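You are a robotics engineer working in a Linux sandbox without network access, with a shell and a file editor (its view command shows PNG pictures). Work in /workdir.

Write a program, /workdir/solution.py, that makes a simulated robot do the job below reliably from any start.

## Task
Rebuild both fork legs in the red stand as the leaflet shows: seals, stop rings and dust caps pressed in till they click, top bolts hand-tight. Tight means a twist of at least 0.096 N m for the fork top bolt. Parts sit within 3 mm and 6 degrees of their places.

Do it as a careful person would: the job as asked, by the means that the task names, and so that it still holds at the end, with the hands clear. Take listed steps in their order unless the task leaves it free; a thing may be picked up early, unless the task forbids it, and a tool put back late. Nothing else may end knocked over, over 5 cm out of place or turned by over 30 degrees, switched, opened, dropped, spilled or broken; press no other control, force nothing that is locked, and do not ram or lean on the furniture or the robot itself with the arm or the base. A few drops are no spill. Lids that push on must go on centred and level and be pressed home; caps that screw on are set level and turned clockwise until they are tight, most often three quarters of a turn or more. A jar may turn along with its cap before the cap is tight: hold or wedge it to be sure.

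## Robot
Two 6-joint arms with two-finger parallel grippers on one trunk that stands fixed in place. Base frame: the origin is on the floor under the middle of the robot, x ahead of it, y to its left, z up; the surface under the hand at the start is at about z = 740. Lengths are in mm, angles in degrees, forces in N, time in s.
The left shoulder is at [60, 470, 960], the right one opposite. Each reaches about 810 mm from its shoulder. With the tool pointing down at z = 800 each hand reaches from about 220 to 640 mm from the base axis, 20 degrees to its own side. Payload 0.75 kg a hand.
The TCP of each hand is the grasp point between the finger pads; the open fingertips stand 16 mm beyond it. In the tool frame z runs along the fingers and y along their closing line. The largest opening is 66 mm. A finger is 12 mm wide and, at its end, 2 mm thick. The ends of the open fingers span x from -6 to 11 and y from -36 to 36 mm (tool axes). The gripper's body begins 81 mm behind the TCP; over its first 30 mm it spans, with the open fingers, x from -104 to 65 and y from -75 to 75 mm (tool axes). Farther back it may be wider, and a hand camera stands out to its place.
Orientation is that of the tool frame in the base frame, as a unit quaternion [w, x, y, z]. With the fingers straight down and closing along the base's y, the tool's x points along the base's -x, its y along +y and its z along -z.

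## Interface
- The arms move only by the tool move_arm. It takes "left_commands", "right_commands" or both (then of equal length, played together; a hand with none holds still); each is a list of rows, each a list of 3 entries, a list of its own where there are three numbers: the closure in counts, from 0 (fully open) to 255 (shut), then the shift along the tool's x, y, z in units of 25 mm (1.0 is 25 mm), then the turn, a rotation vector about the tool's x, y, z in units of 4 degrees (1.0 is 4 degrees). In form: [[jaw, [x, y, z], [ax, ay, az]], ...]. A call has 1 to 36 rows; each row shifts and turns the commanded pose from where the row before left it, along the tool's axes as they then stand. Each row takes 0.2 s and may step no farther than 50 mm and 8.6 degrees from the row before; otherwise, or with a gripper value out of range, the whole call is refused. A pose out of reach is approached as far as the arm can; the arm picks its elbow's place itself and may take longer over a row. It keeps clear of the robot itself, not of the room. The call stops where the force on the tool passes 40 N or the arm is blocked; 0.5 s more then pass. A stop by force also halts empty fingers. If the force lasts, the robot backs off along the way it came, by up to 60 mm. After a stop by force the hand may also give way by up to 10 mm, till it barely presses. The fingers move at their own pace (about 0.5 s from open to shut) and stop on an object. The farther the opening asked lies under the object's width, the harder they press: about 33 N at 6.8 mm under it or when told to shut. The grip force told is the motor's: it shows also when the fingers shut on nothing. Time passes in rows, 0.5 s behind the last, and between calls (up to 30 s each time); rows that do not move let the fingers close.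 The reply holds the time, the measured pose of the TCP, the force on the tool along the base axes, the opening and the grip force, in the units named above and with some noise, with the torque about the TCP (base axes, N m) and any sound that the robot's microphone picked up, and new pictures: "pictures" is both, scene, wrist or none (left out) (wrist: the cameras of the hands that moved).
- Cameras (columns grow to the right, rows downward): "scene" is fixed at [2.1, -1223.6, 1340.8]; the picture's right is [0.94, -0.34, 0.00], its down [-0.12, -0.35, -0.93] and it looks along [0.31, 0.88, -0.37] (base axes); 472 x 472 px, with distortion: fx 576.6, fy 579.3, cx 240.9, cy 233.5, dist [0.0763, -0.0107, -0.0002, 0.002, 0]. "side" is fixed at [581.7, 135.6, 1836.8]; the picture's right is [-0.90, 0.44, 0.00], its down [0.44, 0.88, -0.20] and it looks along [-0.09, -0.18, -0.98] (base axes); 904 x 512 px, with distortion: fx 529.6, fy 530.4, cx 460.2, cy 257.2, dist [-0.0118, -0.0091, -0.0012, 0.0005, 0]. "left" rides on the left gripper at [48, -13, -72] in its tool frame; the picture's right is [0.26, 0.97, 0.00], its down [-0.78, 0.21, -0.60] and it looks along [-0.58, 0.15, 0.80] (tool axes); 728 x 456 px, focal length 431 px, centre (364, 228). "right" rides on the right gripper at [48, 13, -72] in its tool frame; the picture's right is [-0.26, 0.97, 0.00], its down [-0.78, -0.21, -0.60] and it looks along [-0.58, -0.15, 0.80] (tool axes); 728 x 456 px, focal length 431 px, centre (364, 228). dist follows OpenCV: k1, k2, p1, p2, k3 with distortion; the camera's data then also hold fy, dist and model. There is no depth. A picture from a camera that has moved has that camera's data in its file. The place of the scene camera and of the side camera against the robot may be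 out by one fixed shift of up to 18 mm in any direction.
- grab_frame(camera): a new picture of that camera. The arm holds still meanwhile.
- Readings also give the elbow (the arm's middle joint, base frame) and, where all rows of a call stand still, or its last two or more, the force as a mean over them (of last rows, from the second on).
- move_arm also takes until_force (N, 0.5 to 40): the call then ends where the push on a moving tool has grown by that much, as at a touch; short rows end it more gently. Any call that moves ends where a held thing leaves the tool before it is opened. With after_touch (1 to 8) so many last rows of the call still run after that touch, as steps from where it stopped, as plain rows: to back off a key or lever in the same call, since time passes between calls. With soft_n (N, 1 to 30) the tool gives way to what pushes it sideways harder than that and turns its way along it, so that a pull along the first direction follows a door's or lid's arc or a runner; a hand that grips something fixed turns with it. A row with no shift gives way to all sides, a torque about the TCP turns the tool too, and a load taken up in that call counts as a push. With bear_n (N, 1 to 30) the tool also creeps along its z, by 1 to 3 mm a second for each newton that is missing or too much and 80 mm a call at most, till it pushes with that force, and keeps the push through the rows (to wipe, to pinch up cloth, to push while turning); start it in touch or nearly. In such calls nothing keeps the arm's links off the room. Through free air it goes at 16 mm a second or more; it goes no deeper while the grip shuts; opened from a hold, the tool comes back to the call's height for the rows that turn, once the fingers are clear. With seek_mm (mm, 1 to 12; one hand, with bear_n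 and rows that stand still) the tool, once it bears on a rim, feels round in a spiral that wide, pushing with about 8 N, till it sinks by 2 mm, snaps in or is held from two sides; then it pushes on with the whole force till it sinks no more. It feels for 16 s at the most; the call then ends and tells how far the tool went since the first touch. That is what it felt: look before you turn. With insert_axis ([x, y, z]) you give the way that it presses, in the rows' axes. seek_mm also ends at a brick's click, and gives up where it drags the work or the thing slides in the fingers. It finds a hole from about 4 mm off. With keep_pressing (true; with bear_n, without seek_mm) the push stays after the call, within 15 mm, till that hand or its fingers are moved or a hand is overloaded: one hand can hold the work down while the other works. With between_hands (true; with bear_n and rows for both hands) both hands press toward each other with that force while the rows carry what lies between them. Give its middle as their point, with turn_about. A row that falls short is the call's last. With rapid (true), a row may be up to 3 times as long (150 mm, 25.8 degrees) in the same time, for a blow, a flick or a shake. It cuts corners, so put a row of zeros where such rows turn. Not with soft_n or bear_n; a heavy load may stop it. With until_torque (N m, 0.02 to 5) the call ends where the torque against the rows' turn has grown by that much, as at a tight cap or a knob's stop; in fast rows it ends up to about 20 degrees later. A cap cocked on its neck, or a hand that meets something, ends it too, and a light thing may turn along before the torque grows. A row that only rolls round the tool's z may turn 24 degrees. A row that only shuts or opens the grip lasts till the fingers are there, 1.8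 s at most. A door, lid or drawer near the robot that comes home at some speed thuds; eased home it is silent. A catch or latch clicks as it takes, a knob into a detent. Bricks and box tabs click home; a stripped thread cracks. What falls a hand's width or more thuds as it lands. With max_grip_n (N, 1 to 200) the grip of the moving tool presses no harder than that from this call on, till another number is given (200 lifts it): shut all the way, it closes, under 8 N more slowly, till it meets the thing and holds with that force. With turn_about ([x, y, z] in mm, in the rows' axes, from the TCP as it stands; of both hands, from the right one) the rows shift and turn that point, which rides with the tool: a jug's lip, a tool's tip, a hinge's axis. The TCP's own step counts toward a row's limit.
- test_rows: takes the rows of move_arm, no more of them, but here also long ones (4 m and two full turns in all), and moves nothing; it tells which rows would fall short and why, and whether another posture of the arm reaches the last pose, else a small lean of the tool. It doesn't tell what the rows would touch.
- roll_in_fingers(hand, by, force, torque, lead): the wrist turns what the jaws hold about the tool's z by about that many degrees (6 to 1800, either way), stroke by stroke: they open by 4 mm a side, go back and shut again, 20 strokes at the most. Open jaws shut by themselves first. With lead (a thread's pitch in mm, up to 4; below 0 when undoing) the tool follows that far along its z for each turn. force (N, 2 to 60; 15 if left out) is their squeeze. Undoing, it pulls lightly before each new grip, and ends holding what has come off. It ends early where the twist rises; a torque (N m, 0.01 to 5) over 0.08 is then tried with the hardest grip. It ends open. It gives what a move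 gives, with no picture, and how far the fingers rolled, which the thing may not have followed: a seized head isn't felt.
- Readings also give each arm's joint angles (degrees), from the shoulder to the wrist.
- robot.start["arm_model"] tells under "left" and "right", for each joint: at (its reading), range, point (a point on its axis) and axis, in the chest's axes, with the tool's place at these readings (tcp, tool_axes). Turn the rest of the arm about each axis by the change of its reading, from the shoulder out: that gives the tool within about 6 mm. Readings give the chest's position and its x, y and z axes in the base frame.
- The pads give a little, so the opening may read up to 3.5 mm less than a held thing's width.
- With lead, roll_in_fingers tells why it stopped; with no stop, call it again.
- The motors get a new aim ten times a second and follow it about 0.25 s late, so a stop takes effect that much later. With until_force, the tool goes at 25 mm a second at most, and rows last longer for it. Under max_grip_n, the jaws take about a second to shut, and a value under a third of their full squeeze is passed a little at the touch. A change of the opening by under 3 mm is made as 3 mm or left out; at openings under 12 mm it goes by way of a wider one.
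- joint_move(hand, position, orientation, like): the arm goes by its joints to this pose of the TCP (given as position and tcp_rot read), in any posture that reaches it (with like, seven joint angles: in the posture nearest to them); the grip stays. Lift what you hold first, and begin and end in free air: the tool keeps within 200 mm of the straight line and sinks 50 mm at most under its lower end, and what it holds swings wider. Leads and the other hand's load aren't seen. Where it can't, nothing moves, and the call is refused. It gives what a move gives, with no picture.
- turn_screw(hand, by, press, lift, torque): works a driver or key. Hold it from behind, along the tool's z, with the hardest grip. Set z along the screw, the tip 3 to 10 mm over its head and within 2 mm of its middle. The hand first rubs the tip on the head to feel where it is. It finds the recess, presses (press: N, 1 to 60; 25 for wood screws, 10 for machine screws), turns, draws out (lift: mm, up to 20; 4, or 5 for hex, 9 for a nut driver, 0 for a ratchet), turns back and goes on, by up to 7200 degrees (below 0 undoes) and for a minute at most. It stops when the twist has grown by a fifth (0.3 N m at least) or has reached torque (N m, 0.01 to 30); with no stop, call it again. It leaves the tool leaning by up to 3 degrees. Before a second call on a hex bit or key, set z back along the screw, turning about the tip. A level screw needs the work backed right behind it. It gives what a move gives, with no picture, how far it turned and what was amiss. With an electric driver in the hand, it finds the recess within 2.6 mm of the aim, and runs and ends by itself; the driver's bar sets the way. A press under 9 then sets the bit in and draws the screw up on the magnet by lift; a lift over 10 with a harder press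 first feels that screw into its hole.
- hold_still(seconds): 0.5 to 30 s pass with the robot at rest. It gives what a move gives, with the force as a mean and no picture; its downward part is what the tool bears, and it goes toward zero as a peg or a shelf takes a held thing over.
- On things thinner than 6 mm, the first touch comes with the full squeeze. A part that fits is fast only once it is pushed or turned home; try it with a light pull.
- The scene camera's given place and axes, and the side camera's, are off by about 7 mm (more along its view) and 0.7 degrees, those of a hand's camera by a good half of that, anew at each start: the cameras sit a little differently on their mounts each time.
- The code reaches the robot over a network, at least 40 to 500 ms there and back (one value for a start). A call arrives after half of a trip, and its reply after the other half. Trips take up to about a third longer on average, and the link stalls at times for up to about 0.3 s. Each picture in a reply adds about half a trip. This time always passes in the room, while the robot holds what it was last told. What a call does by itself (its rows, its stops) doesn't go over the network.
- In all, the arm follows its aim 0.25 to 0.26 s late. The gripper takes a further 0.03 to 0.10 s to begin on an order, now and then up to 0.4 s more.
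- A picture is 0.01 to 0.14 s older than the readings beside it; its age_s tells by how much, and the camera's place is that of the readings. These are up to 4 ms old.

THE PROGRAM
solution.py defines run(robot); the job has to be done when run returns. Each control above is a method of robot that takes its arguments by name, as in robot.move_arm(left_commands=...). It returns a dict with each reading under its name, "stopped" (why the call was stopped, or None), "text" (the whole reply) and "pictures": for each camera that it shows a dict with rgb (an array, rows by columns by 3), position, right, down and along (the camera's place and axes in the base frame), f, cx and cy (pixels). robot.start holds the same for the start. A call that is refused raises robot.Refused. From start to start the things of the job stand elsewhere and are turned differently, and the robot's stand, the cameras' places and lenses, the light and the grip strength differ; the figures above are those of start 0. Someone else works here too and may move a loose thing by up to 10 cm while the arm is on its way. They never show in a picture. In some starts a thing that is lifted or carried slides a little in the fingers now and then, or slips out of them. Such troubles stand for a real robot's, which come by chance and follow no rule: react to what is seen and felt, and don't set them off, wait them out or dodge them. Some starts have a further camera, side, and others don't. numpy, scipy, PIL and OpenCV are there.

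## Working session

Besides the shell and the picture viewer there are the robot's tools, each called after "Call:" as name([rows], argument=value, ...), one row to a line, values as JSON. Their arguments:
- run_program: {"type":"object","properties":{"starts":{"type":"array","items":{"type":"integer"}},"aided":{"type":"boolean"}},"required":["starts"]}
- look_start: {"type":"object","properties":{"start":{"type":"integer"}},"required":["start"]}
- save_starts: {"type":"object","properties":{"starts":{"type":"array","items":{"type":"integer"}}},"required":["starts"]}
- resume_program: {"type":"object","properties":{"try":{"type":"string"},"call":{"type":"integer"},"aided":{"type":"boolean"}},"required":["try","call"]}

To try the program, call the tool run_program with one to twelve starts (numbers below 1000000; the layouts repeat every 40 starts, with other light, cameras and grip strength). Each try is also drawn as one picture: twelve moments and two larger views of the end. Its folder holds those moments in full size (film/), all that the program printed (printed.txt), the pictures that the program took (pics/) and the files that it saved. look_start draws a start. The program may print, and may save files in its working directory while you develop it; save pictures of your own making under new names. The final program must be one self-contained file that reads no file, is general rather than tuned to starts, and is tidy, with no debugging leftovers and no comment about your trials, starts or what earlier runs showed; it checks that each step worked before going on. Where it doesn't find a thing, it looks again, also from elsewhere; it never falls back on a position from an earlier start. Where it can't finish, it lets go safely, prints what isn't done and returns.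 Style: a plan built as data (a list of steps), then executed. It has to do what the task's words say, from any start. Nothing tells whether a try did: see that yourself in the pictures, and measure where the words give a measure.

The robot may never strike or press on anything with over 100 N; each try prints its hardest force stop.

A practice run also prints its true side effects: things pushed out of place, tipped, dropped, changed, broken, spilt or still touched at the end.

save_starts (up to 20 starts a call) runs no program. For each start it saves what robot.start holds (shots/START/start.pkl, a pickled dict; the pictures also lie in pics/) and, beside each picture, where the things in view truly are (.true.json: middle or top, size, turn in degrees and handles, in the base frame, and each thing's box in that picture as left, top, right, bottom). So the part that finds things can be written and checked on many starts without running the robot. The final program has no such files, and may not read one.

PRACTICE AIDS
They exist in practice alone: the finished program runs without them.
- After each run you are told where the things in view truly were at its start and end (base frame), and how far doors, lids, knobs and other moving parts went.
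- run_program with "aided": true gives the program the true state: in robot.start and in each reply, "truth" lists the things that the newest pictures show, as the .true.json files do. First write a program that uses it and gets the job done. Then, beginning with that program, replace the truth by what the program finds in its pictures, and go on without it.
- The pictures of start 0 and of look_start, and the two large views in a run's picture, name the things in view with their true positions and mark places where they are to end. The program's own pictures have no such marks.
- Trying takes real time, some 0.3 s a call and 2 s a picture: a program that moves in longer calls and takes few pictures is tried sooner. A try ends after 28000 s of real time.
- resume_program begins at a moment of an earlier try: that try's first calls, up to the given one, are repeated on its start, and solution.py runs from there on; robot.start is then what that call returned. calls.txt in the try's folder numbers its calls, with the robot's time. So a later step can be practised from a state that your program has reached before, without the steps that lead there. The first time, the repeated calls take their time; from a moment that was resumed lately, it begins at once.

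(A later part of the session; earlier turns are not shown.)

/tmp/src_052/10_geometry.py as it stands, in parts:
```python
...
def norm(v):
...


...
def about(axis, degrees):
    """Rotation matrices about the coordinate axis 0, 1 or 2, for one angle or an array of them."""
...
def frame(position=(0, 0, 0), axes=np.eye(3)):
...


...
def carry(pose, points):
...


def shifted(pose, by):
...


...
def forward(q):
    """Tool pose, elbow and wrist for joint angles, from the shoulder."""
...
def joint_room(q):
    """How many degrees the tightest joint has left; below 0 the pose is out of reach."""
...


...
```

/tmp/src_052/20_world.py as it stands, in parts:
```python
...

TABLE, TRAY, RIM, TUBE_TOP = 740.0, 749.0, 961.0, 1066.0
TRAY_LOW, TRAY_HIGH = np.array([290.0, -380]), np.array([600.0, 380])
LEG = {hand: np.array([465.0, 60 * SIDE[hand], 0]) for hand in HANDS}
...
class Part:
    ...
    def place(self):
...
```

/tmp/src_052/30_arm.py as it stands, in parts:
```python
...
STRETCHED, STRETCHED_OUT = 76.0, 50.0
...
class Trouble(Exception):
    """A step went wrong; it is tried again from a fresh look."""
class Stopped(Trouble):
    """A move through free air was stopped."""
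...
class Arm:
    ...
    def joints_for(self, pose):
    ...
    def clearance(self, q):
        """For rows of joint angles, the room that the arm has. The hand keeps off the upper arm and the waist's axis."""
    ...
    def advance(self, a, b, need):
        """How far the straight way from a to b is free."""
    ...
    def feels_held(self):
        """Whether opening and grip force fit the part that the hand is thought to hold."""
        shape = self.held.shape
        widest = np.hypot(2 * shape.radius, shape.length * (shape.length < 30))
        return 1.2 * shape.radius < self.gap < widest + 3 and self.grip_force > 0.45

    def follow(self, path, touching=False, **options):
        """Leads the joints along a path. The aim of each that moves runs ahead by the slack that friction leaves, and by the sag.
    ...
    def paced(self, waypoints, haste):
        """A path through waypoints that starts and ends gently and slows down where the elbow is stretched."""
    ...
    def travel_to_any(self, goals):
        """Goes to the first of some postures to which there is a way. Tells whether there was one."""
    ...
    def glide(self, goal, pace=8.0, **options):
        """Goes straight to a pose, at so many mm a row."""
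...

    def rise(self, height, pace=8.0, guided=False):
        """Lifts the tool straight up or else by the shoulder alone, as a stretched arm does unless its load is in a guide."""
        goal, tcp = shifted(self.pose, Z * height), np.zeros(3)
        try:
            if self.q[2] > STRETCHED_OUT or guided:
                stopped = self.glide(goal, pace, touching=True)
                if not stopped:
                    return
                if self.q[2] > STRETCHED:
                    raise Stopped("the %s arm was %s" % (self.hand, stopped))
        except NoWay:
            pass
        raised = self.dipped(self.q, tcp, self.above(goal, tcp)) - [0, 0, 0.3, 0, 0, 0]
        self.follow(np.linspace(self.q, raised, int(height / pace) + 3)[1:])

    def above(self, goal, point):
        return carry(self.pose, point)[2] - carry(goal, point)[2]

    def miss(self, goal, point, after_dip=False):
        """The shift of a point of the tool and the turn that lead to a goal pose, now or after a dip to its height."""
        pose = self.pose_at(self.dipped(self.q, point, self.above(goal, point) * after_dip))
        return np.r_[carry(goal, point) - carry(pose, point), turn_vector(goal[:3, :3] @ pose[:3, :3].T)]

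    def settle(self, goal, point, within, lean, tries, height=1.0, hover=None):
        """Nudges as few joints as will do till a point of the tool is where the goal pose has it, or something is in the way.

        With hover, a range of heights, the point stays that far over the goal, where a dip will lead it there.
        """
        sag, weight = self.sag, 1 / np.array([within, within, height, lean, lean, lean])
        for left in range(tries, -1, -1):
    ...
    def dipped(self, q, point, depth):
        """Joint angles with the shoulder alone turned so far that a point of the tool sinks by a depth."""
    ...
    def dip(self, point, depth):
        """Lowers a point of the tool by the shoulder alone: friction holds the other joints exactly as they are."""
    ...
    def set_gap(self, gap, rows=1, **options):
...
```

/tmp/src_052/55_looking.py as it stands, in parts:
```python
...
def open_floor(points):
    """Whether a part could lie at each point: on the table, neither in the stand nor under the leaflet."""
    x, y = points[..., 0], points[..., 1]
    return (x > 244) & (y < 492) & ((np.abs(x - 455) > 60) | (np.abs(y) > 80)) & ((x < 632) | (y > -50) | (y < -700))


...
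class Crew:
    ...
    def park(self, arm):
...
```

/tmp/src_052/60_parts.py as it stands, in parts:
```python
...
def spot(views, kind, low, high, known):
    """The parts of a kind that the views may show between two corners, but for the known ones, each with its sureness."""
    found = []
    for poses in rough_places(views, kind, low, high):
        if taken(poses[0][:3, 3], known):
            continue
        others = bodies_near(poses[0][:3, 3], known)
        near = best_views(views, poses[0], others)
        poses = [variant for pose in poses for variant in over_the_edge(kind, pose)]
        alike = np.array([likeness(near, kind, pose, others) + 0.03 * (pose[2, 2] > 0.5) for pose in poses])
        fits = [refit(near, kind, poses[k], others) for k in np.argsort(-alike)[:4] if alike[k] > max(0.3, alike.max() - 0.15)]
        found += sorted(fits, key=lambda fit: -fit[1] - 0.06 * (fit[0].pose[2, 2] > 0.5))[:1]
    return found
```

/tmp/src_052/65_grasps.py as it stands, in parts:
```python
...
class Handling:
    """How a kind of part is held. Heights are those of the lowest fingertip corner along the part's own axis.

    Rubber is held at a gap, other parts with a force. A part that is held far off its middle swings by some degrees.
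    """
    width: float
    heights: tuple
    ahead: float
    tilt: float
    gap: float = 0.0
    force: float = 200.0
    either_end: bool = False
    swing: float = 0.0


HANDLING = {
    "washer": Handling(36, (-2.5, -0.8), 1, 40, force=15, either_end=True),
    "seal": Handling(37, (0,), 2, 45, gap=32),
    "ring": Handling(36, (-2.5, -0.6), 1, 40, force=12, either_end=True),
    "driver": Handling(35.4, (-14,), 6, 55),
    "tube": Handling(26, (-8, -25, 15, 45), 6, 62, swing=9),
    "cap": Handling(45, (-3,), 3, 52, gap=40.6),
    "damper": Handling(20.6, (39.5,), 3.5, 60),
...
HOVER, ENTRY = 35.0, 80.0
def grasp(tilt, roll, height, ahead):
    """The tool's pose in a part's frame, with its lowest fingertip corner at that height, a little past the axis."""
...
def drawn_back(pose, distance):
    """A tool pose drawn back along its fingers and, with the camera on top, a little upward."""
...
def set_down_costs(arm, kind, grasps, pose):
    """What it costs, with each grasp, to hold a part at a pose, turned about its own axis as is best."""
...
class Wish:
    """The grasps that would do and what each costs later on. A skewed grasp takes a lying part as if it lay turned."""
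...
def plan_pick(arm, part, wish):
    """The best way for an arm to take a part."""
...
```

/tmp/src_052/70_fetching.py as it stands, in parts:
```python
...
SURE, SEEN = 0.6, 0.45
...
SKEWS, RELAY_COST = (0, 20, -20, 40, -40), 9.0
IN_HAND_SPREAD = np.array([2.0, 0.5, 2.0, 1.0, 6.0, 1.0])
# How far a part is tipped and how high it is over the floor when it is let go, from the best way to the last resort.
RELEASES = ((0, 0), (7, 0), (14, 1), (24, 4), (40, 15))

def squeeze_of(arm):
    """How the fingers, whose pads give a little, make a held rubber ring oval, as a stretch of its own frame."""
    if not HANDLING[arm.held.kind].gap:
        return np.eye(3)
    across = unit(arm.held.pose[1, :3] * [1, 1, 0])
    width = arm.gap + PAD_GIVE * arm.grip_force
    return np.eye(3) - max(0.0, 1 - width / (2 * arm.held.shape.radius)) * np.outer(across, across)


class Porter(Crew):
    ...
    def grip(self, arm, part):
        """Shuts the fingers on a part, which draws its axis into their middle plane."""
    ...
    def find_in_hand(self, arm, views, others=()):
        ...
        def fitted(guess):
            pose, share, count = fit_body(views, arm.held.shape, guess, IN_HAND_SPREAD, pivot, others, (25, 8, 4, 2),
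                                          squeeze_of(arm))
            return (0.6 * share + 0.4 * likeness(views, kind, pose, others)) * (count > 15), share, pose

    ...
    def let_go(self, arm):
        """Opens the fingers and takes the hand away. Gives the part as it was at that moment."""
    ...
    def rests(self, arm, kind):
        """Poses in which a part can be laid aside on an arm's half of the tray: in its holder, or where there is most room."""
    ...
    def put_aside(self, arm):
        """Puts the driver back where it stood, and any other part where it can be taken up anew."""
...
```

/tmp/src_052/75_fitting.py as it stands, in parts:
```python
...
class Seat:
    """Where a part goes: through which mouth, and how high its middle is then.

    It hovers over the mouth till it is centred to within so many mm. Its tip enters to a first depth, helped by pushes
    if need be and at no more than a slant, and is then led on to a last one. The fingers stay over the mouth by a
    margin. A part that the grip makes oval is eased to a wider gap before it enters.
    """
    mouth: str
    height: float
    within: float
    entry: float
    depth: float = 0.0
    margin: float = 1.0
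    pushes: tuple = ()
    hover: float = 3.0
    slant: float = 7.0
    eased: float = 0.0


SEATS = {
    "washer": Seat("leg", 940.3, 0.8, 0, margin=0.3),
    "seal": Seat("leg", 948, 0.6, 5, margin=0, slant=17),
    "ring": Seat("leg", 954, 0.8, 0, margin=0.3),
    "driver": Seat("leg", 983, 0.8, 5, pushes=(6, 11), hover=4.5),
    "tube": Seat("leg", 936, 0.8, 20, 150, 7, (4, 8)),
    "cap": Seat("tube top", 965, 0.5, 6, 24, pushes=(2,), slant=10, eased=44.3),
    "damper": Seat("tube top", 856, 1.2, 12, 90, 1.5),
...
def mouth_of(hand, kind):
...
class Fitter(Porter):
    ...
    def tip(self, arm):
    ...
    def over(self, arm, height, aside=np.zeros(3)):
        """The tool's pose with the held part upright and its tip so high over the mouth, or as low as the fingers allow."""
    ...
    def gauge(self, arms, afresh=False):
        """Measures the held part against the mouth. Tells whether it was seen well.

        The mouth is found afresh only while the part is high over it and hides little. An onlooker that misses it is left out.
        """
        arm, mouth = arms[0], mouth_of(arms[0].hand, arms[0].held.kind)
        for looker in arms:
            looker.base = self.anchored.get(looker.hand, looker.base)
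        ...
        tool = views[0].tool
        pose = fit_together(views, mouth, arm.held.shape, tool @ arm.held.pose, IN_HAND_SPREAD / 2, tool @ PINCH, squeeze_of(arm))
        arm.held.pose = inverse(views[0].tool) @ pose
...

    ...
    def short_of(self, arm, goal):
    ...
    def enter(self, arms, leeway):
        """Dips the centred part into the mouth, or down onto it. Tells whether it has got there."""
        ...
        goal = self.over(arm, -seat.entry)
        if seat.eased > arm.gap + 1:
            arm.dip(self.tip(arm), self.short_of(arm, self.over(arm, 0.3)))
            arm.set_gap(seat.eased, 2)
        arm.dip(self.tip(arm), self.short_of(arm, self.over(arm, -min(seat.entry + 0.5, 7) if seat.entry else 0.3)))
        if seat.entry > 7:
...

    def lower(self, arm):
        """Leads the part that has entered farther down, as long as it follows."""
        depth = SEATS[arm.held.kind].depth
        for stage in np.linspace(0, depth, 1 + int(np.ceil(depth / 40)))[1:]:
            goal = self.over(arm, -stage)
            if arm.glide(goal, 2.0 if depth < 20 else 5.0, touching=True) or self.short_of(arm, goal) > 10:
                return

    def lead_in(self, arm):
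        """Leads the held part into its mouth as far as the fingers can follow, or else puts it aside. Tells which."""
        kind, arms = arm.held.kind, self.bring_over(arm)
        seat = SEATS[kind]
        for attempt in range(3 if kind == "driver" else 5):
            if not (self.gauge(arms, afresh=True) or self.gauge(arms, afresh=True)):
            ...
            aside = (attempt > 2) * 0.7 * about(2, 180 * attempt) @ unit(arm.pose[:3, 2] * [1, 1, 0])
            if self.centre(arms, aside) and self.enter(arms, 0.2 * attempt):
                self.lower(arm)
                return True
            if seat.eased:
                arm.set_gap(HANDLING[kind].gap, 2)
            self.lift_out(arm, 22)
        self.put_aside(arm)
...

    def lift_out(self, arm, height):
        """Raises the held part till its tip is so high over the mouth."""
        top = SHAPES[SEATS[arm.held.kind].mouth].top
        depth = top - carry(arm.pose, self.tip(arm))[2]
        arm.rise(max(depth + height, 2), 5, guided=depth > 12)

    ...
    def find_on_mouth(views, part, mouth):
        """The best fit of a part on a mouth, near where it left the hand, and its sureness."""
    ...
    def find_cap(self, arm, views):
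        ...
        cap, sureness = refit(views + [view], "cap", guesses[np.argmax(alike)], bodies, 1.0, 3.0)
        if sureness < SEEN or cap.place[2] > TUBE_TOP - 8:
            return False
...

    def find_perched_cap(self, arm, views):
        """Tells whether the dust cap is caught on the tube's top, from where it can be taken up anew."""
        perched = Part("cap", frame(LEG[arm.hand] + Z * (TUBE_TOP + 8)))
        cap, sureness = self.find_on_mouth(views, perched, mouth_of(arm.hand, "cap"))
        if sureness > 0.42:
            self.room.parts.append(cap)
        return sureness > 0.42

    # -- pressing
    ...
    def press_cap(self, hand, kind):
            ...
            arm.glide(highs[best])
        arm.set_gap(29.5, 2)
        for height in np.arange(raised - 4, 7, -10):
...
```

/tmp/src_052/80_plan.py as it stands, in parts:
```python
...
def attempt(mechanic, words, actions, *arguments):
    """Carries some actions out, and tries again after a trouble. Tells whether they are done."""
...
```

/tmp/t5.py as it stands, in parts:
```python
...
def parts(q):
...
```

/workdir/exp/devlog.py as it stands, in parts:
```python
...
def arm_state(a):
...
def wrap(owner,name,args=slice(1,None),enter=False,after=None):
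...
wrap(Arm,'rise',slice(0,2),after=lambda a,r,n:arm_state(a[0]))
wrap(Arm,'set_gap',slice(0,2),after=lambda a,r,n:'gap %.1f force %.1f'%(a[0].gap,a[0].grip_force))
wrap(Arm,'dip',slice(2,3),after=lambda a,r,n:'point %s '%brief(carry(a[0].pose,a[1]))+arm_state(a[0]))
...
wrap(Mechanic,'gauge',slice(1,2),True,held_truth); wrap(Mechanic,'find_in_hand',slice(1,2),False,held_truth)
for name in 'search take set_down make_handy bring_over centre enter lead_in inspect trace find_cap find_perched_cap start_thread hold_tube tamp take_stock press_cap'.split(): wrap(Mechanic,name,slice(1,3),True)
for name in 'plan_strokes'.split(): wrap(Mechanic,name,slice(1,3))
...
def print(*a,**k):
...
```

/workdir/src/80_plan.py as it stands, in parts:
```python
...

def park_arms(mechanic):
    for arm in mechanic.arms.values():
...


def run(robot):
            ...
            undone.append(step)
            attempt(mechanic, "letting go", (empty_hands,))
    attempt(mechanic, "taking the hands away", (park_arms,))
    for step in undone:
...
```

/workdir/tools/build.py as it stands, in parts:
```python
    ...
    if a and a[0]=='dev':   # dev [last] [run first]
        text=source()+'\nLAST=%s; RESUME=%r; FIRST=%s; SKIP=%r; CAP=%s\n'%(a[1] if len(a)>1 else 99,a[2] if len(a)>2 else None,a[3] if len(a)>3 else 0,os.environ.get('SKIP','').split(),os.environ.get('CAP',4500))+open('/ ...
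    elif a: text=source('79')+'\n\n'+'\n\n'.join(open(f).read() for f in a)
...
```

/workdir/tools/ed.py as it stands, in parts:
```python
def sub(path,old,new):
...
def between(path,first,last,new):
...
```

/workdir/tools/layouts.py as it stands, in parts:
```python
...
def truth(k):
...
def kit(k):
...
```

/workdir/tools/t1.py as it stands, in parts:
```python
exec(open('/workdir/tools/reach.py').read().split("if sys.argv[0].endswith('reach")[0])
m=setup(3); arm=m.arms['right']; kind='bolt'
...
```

View /workdir/view/a.png

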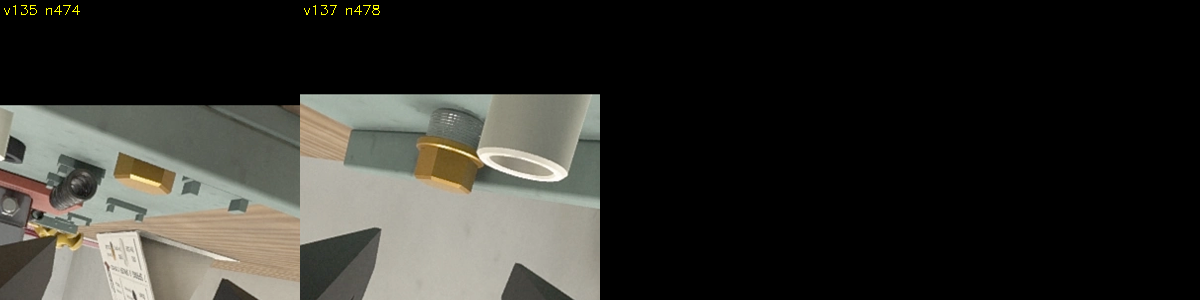

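```bash
cd /workdir; cat > /tmp/e1.py <<'E'
import sys; sys.path.insert(0,'/workdir/tools')
from ed import *
G='src/65_grasps.py'; A='src/30_arm.py'; F='src/70_fetching.py'; T='src/75_fitting.py'; P='src/80_plan.py'
sub(G,'''    Rubber is held at a gap, other parts with a force. A part that is held far off its middle swings by some degrees.
''','''    Very soft rubber is held at a gap, other parts with a force. A part that is held far off its middle swings by some
    degrees, and one that is held lightly may lean across the fingers.
''')
sub(G,'''    swing: float = 0.0


HANDLING''','''    swing: float = 0.0
    lean: float = 1.0


HANDLING''')
sub(G,'Handling(45, (-3,), 3, 52, gap=40.6)','Handling(45, (-5.2,), 5, 52, force=2, lean=4)')
sub(A,"and self.grip_force > 0.45","and (self.jaw == 255 or self.grip_force > 0.45)")
sub(F,'''IN_HAND_SPREAD = np.array([2.0, 0.5, 2.0, 1.0, 6.0, 1.0])
''','')
sub(F,'''def squeeze_of(arm):''','''def spread_of(arm):
    """How far the held part may have shifted and turned about the pinch."""
    lean = HANDLING[arm.held.kind].lean
    return np.array([2.0, 0.5, 2.0, lean, 6.0, lean])


def squeeze_of(arm):''')
sub(F,'''guess, IN_HAND_SPREAD, pivot''','''guess, spread_of(arm), pivot''')
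sub(T,'IN_HAND_SPREAD / 2','spread_of(arm) / 2')
sub(T,'''    margin. A part that the grip makes oval is eased to a wider gap before it enters.
''','''    margin, and leave the part no sooner than at a safe depth.
''')
sub(T,"    eased: float = 0.0\n","    safe: float = -np.inf\n")
sub(T,'''Seat("leg", 936, 0.8, 20, 150, 7, (4, 8))''','''Seat("leg", 936, 0.8, 20, 150, 7, (4, 8), safe=45)''')
sub(T,'''pushes=(2,), slant=10, eased=44.3)''','''slant=10)''')
sub(T,'''        if seat.eased > arm.gap + 1:
            arm.dip(self.tip(arm), self.short_of(arm, self.over(arm, 0.3)))
            arm.set_gap(seat.eased, 2)
''','')
between(T,'    def lower(self, arm):','    def lead_in(self, arm):','''    def lower(self, arm):
        """Leads the part that has entered farther down, as long as it follows. Tells whether it is safe to leave it."""
        seat = SEATS[arm.held.kind]
        for stage in np.linspace(0, seat.depth, 1 + int(np.ceil(seat.depth / 40)))[1:]:
            goal = self.over(arm, -stage)
            if arm.glide(goal, 2.0 if seat.depth < 30 else 5.0, touching=True) or self.short_of(arm, goal) > 10:
                break
        return self.depth_of(arm) > seat.safe

    def depth_of(self, arm):
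        return SHAPES[SEATS[arm.held.kind].mouth].top - carry(arm.pose, self.tip(arm))[2]

    def lead_in(self, arm):''')
sub(T,'''self.enter(arms, 0.2 * attempt):
                self.lower(arm)
                return True
            if seat.eased:
                arm.set_gap(HANDLING[kind].gap, 2)
''','''self.enter(arms, 0.2 * attempt) and self.lower(arm):
                return True
''')
sub(T,'''        top = SHAPES[SEATS[arm.held.kind].mouth].top
        depth = top - carry(arm.pose, self.tip(arm))[2]
        arm.rise''','''        depth = self.depth_of(arm)
        arm.rise''')
sub(T,"if sureness < SEEN or cap.place[2] > TUBE_TOP - 8:","if sureness < SURE + 0.04 or cap.place[2] > TUBE_TOP - 8:")
sub(T,'''        """Tells whether the dust cap is caught on the tube's top, from where it can be taken up anew."""
        perched = Part("cap", frame(LEG[arm.hand] + Z * (TUBE_TOP + 8)))
        cap, sureness = self.find_on_mouth(views, perched, mouth_of(arm.hand, "cap"))
        if sureness > 0.42:
            self.room.parts.append(cap)
        return sureness > 0.42
''','''        """Tells whether the dust cap is caught askew on the tube's top."""
        perched = Part("cap", frame(LEG[arm.hand] + Z * (TUBE_TOP + 6)))
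        sureness = self.find_on_mouth(views, perched, mouth_of(arm.hand, "cap"))[1]
        if sureness > 0.42:
            self.room.parts.append(perched)
        return sureness > 0.42

    def make_handy(self, arm, part, wish):
        """Lifts a dust cap that is caught on the tube off it first, to take it up level from the tray."""
        if part.kind == "cap" and part.place[2] > TUBE_TOP:
            grasps = np.array([grasp(tilt, roll, -11, 9) for tilt in range(42, 75, 8) for roll in (0, 180)])
            pick = plan_pick(arm, part, Wish(grasps, set_down_costs(arm, "cap", grasps, self.rests(arm, "cap")[0])))
            self.park(arm.other)
            arm.jaw = 0
            if np.isinf(pick.cost) or not arm.travel_to_any([arm.joints_for(drawn_back(part.pose @ pick.grasp, HOVER + 10))]):
                raise Trouble("the %s hand cannot reach the dust cap on the tube" % arm.hand)
            arm.glide(part.pose @ pick.grasp, 6)
            self.grip(arm, part)
            arm.rise(40, 4)
            self.put_aside(arm)
            part = self.room.parts[-1]
        return super().make_handy(arm, part, wish)
''')
sub(T,"        arm.set_gap(29.5, 2)","        arm.set_gap(29.5, 2, max_grip_n=200)")
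between(A,'    def rise(self','    def above(self','''    def rise(self, height, pace=8.0, guided=False):
        """Lifts the tool straight up or else by the shoulder alone, as a stretched arm does unless its load is in a guide."""
        goal, tcp, stopped = shifted(self.pose, Z * height), np.zeros(3), "too stretched"
        if self.q[2] > STRETCHED_OUT or guided:
            with contextlib.suppress(NoWay):
                stopped = self.glide(goal, pace, touching=True)
                if stopped and self.q[2] > STRETCHED:
                    raise Stopped("the %s arm was %s" % (self.hand, stopped))
        if stopped:
            raised = self.dipped(self.q, tcp, self.above(goal, tcp)) - [0, 0, 0.3, 0, 0, 0]
            stopped = self.follow(np.linspace(self.q, raised, int(height / pace) + 3)[1:], touching=True)
        if self.held and not guided and self.q[1] > 55 and -self.above(goal, tcp) > max(0.65 * height, 25):
            self.fold_in()
        elif stopped:
            raise Stopped("the %s arm was %s" % (self.hand, stopped))

    def fold_in(self):
        """Lifts a load that is too far out for the shoulder by the elbow, and shortens its lever by the wrist."""
        self.follow(np.linspace(self.q, self.q - [0, 0, np.clip(self.q[2] - 31, 2, 7), 0, 0, 0], 8)[1:], touching=True)
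        turns = self.random.uniform(-60, 60, (600, 6)) * [0, 0, 0, 1, 1, 1]
        turns = turns[joint_room(self.q * [1, 0, 1, 1, 1, 1] + turns) > 0]
        poses, outward = forward(self.q + turns)[0], about(2, self.q[0])[:, 0]
        lever = (poses[:, :3, 3] + carry(poses, self.held.place)) @ outward
        for goal in self.q + turns[np.argsort(lever + norm(turns))]:
            if self.advance(self.q, goal, lambda q: 12) is goal:
                self.follow(self.paced([goal], 2.0))
                return

    def above(self''')
sub('src/60_parts.py','''        found += sorted(fits, key''','''        fits = [(part, sureness) for part, sureness in fits if open_floor(part.place - X * 8) or part.place[0] > TRAY_LOW[0]]
        found += sorted(fits, key''')
sub(P,'''def park_arms(mechanic):''','''def open_hands(mechanic):
    """The last resort for a part that cannot be put aside: it is lowered onto what lies under it."""
    for arm in mechanic.arms.values():
        if arm.held:
            for _ in range(8):
                arm.dip(np.zeros(3), np.clip(arm.clearance(arm.q)[0] - 2, 0, 60))
            mechanic.let_go(arm)


def park_arms(mechanic):''')
sub(P,'''            attempt(mechanic, "letting go", (empty_hands,))
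''','''            if not attempt(mechanic, "putting things aside", (empty_hands,)):
                attempt(mechanic, "letting go", (open_hands,))
''')
E
cat tools/ed.py; python3 /tmp/e1.py; sed -n 1,18p src/10_geometry.py; grep -n "def lead_in" -A3 src/75_fitting.py; grep -n "def above" src/30_arm.py
```

```text
def sub(path,old,new):
    path=path if path.startswith('/') else '/workdir/'+path
    s=open(path).read(); assert s.count(old)==1,(path,s.count(old),old[:60]); open(path,'w').write(s.replace(old,new))
def between(path,first,last,new):
    path=path if path.startswith('/') else '/workdir/'+path
    s=open(path).read(); a=s.index(first); b=len(s) if last is None else s.index(last,a+1); open(path,'w').write(s[:a]+new+s[b:])
"""Rebuilds two fork legs with two soft arms and their hand cameras.

Lengths are in mm and angles in degrees. All places are given in the frame of the kit (tray and stand), which is
found anew at each start, together with the errors of each arm's joint readings and of its camera mount.
"""
import itertools
from dataclasses import dataclass

import cv2
import numpy as np
from scipy.ndimage import maximum_filter1d
from scipy.optimize import least_squares
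from scipy.spatial import ConvexHull
from scipy.spatial.distance import cdist
from scipy.spatial.transform import Rotation

# ---------------------------------------------------------------------------------------------------- geometry

194:    def lead_in(self, arm):    def lead_in(self, arm):
195-        """Leads the held part into its mouth as far as the fingers can follow, or else puts it aside. Tells which."""
196-        kind, arms = arm.held.kind, self.bring_over(arm)
197-        seat = SEATS[kind]
358:    def above(self    def above(self, goal, point):
```

```bash
cd /workdir; cat > /tmp/e2.py <<'E'
import sys; sys.path.insert(0,'/workdir/tools')
from ed import *
sub('src/75_fitting.py',"    def lead_in(self, arm):    def lead_in(self, arm):","    def lead_in(self, arm):")
sub('src/30_arm.py',"    def above(self    def above(self,","    def above(self,")
sub('src/10_geometry.py',"import itertools\n","import contextlib\nimport itertools\n")
sub('src/60_parts.py',"if open_floor(part.place - X * 8) or part.place[0] > TRAY_LOW[0]]","if part.place[0] > TABLE_EDGE + 4]")
sub('src/55_looking.py',"(x > 244)","(x > TABLE_EDGE)")
sub('src/20_world.py',"TABLE, TRAY, RIM, TUBE_TOP = 740.0, 749.0, 961.0, 1066.0\n","TABLE, TRAY, RIM, TUBE_TOP, TABLE_EDGE = 740.0, 749.0, 961.0, 1066.0, 244.0\n")
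sub('exp/devlog.py',"wrap(Arm,'set_gap'","wrap(Arm,'fold_in',slice(0,1),True,after=lambda a,r,n:arm_state(a[0]))\nwrap(Arm,'set_gap'")
sub('exp/devlog.py',"centre enter lead_in","centre enter lower lead_in")
E
python3 /tmp/e2.py; cd tools; cat > /tmp/minx.py <<'E'
exec(open('/workdir/tools/fakebot.py').read())
X_=[(round((np.array(t['centre'])-kit(k))[0]),k,t['name']) for k in range(40) for t in truth(k)]
print(sorted(X_)[:6])
E
OMP_NUM_THREADS=1 timeout 100 python3 /tmp/minx.py; cd ..; CAP=1300 SKIP="washer seal ring damper spring spacer bolt" python3 tools/build.py dev; python3 -m pyflakes solution.py 2>/dev/null | head
```

```text
[(256, 30, 'spring spacer'), (257, 10, 'spring spacer'), (269, 16, 'spring spacer'), (275, 22, 'spring spacer'), (275, 27, 'spring spacer'), (276, 17, 'spring spacer')]
```

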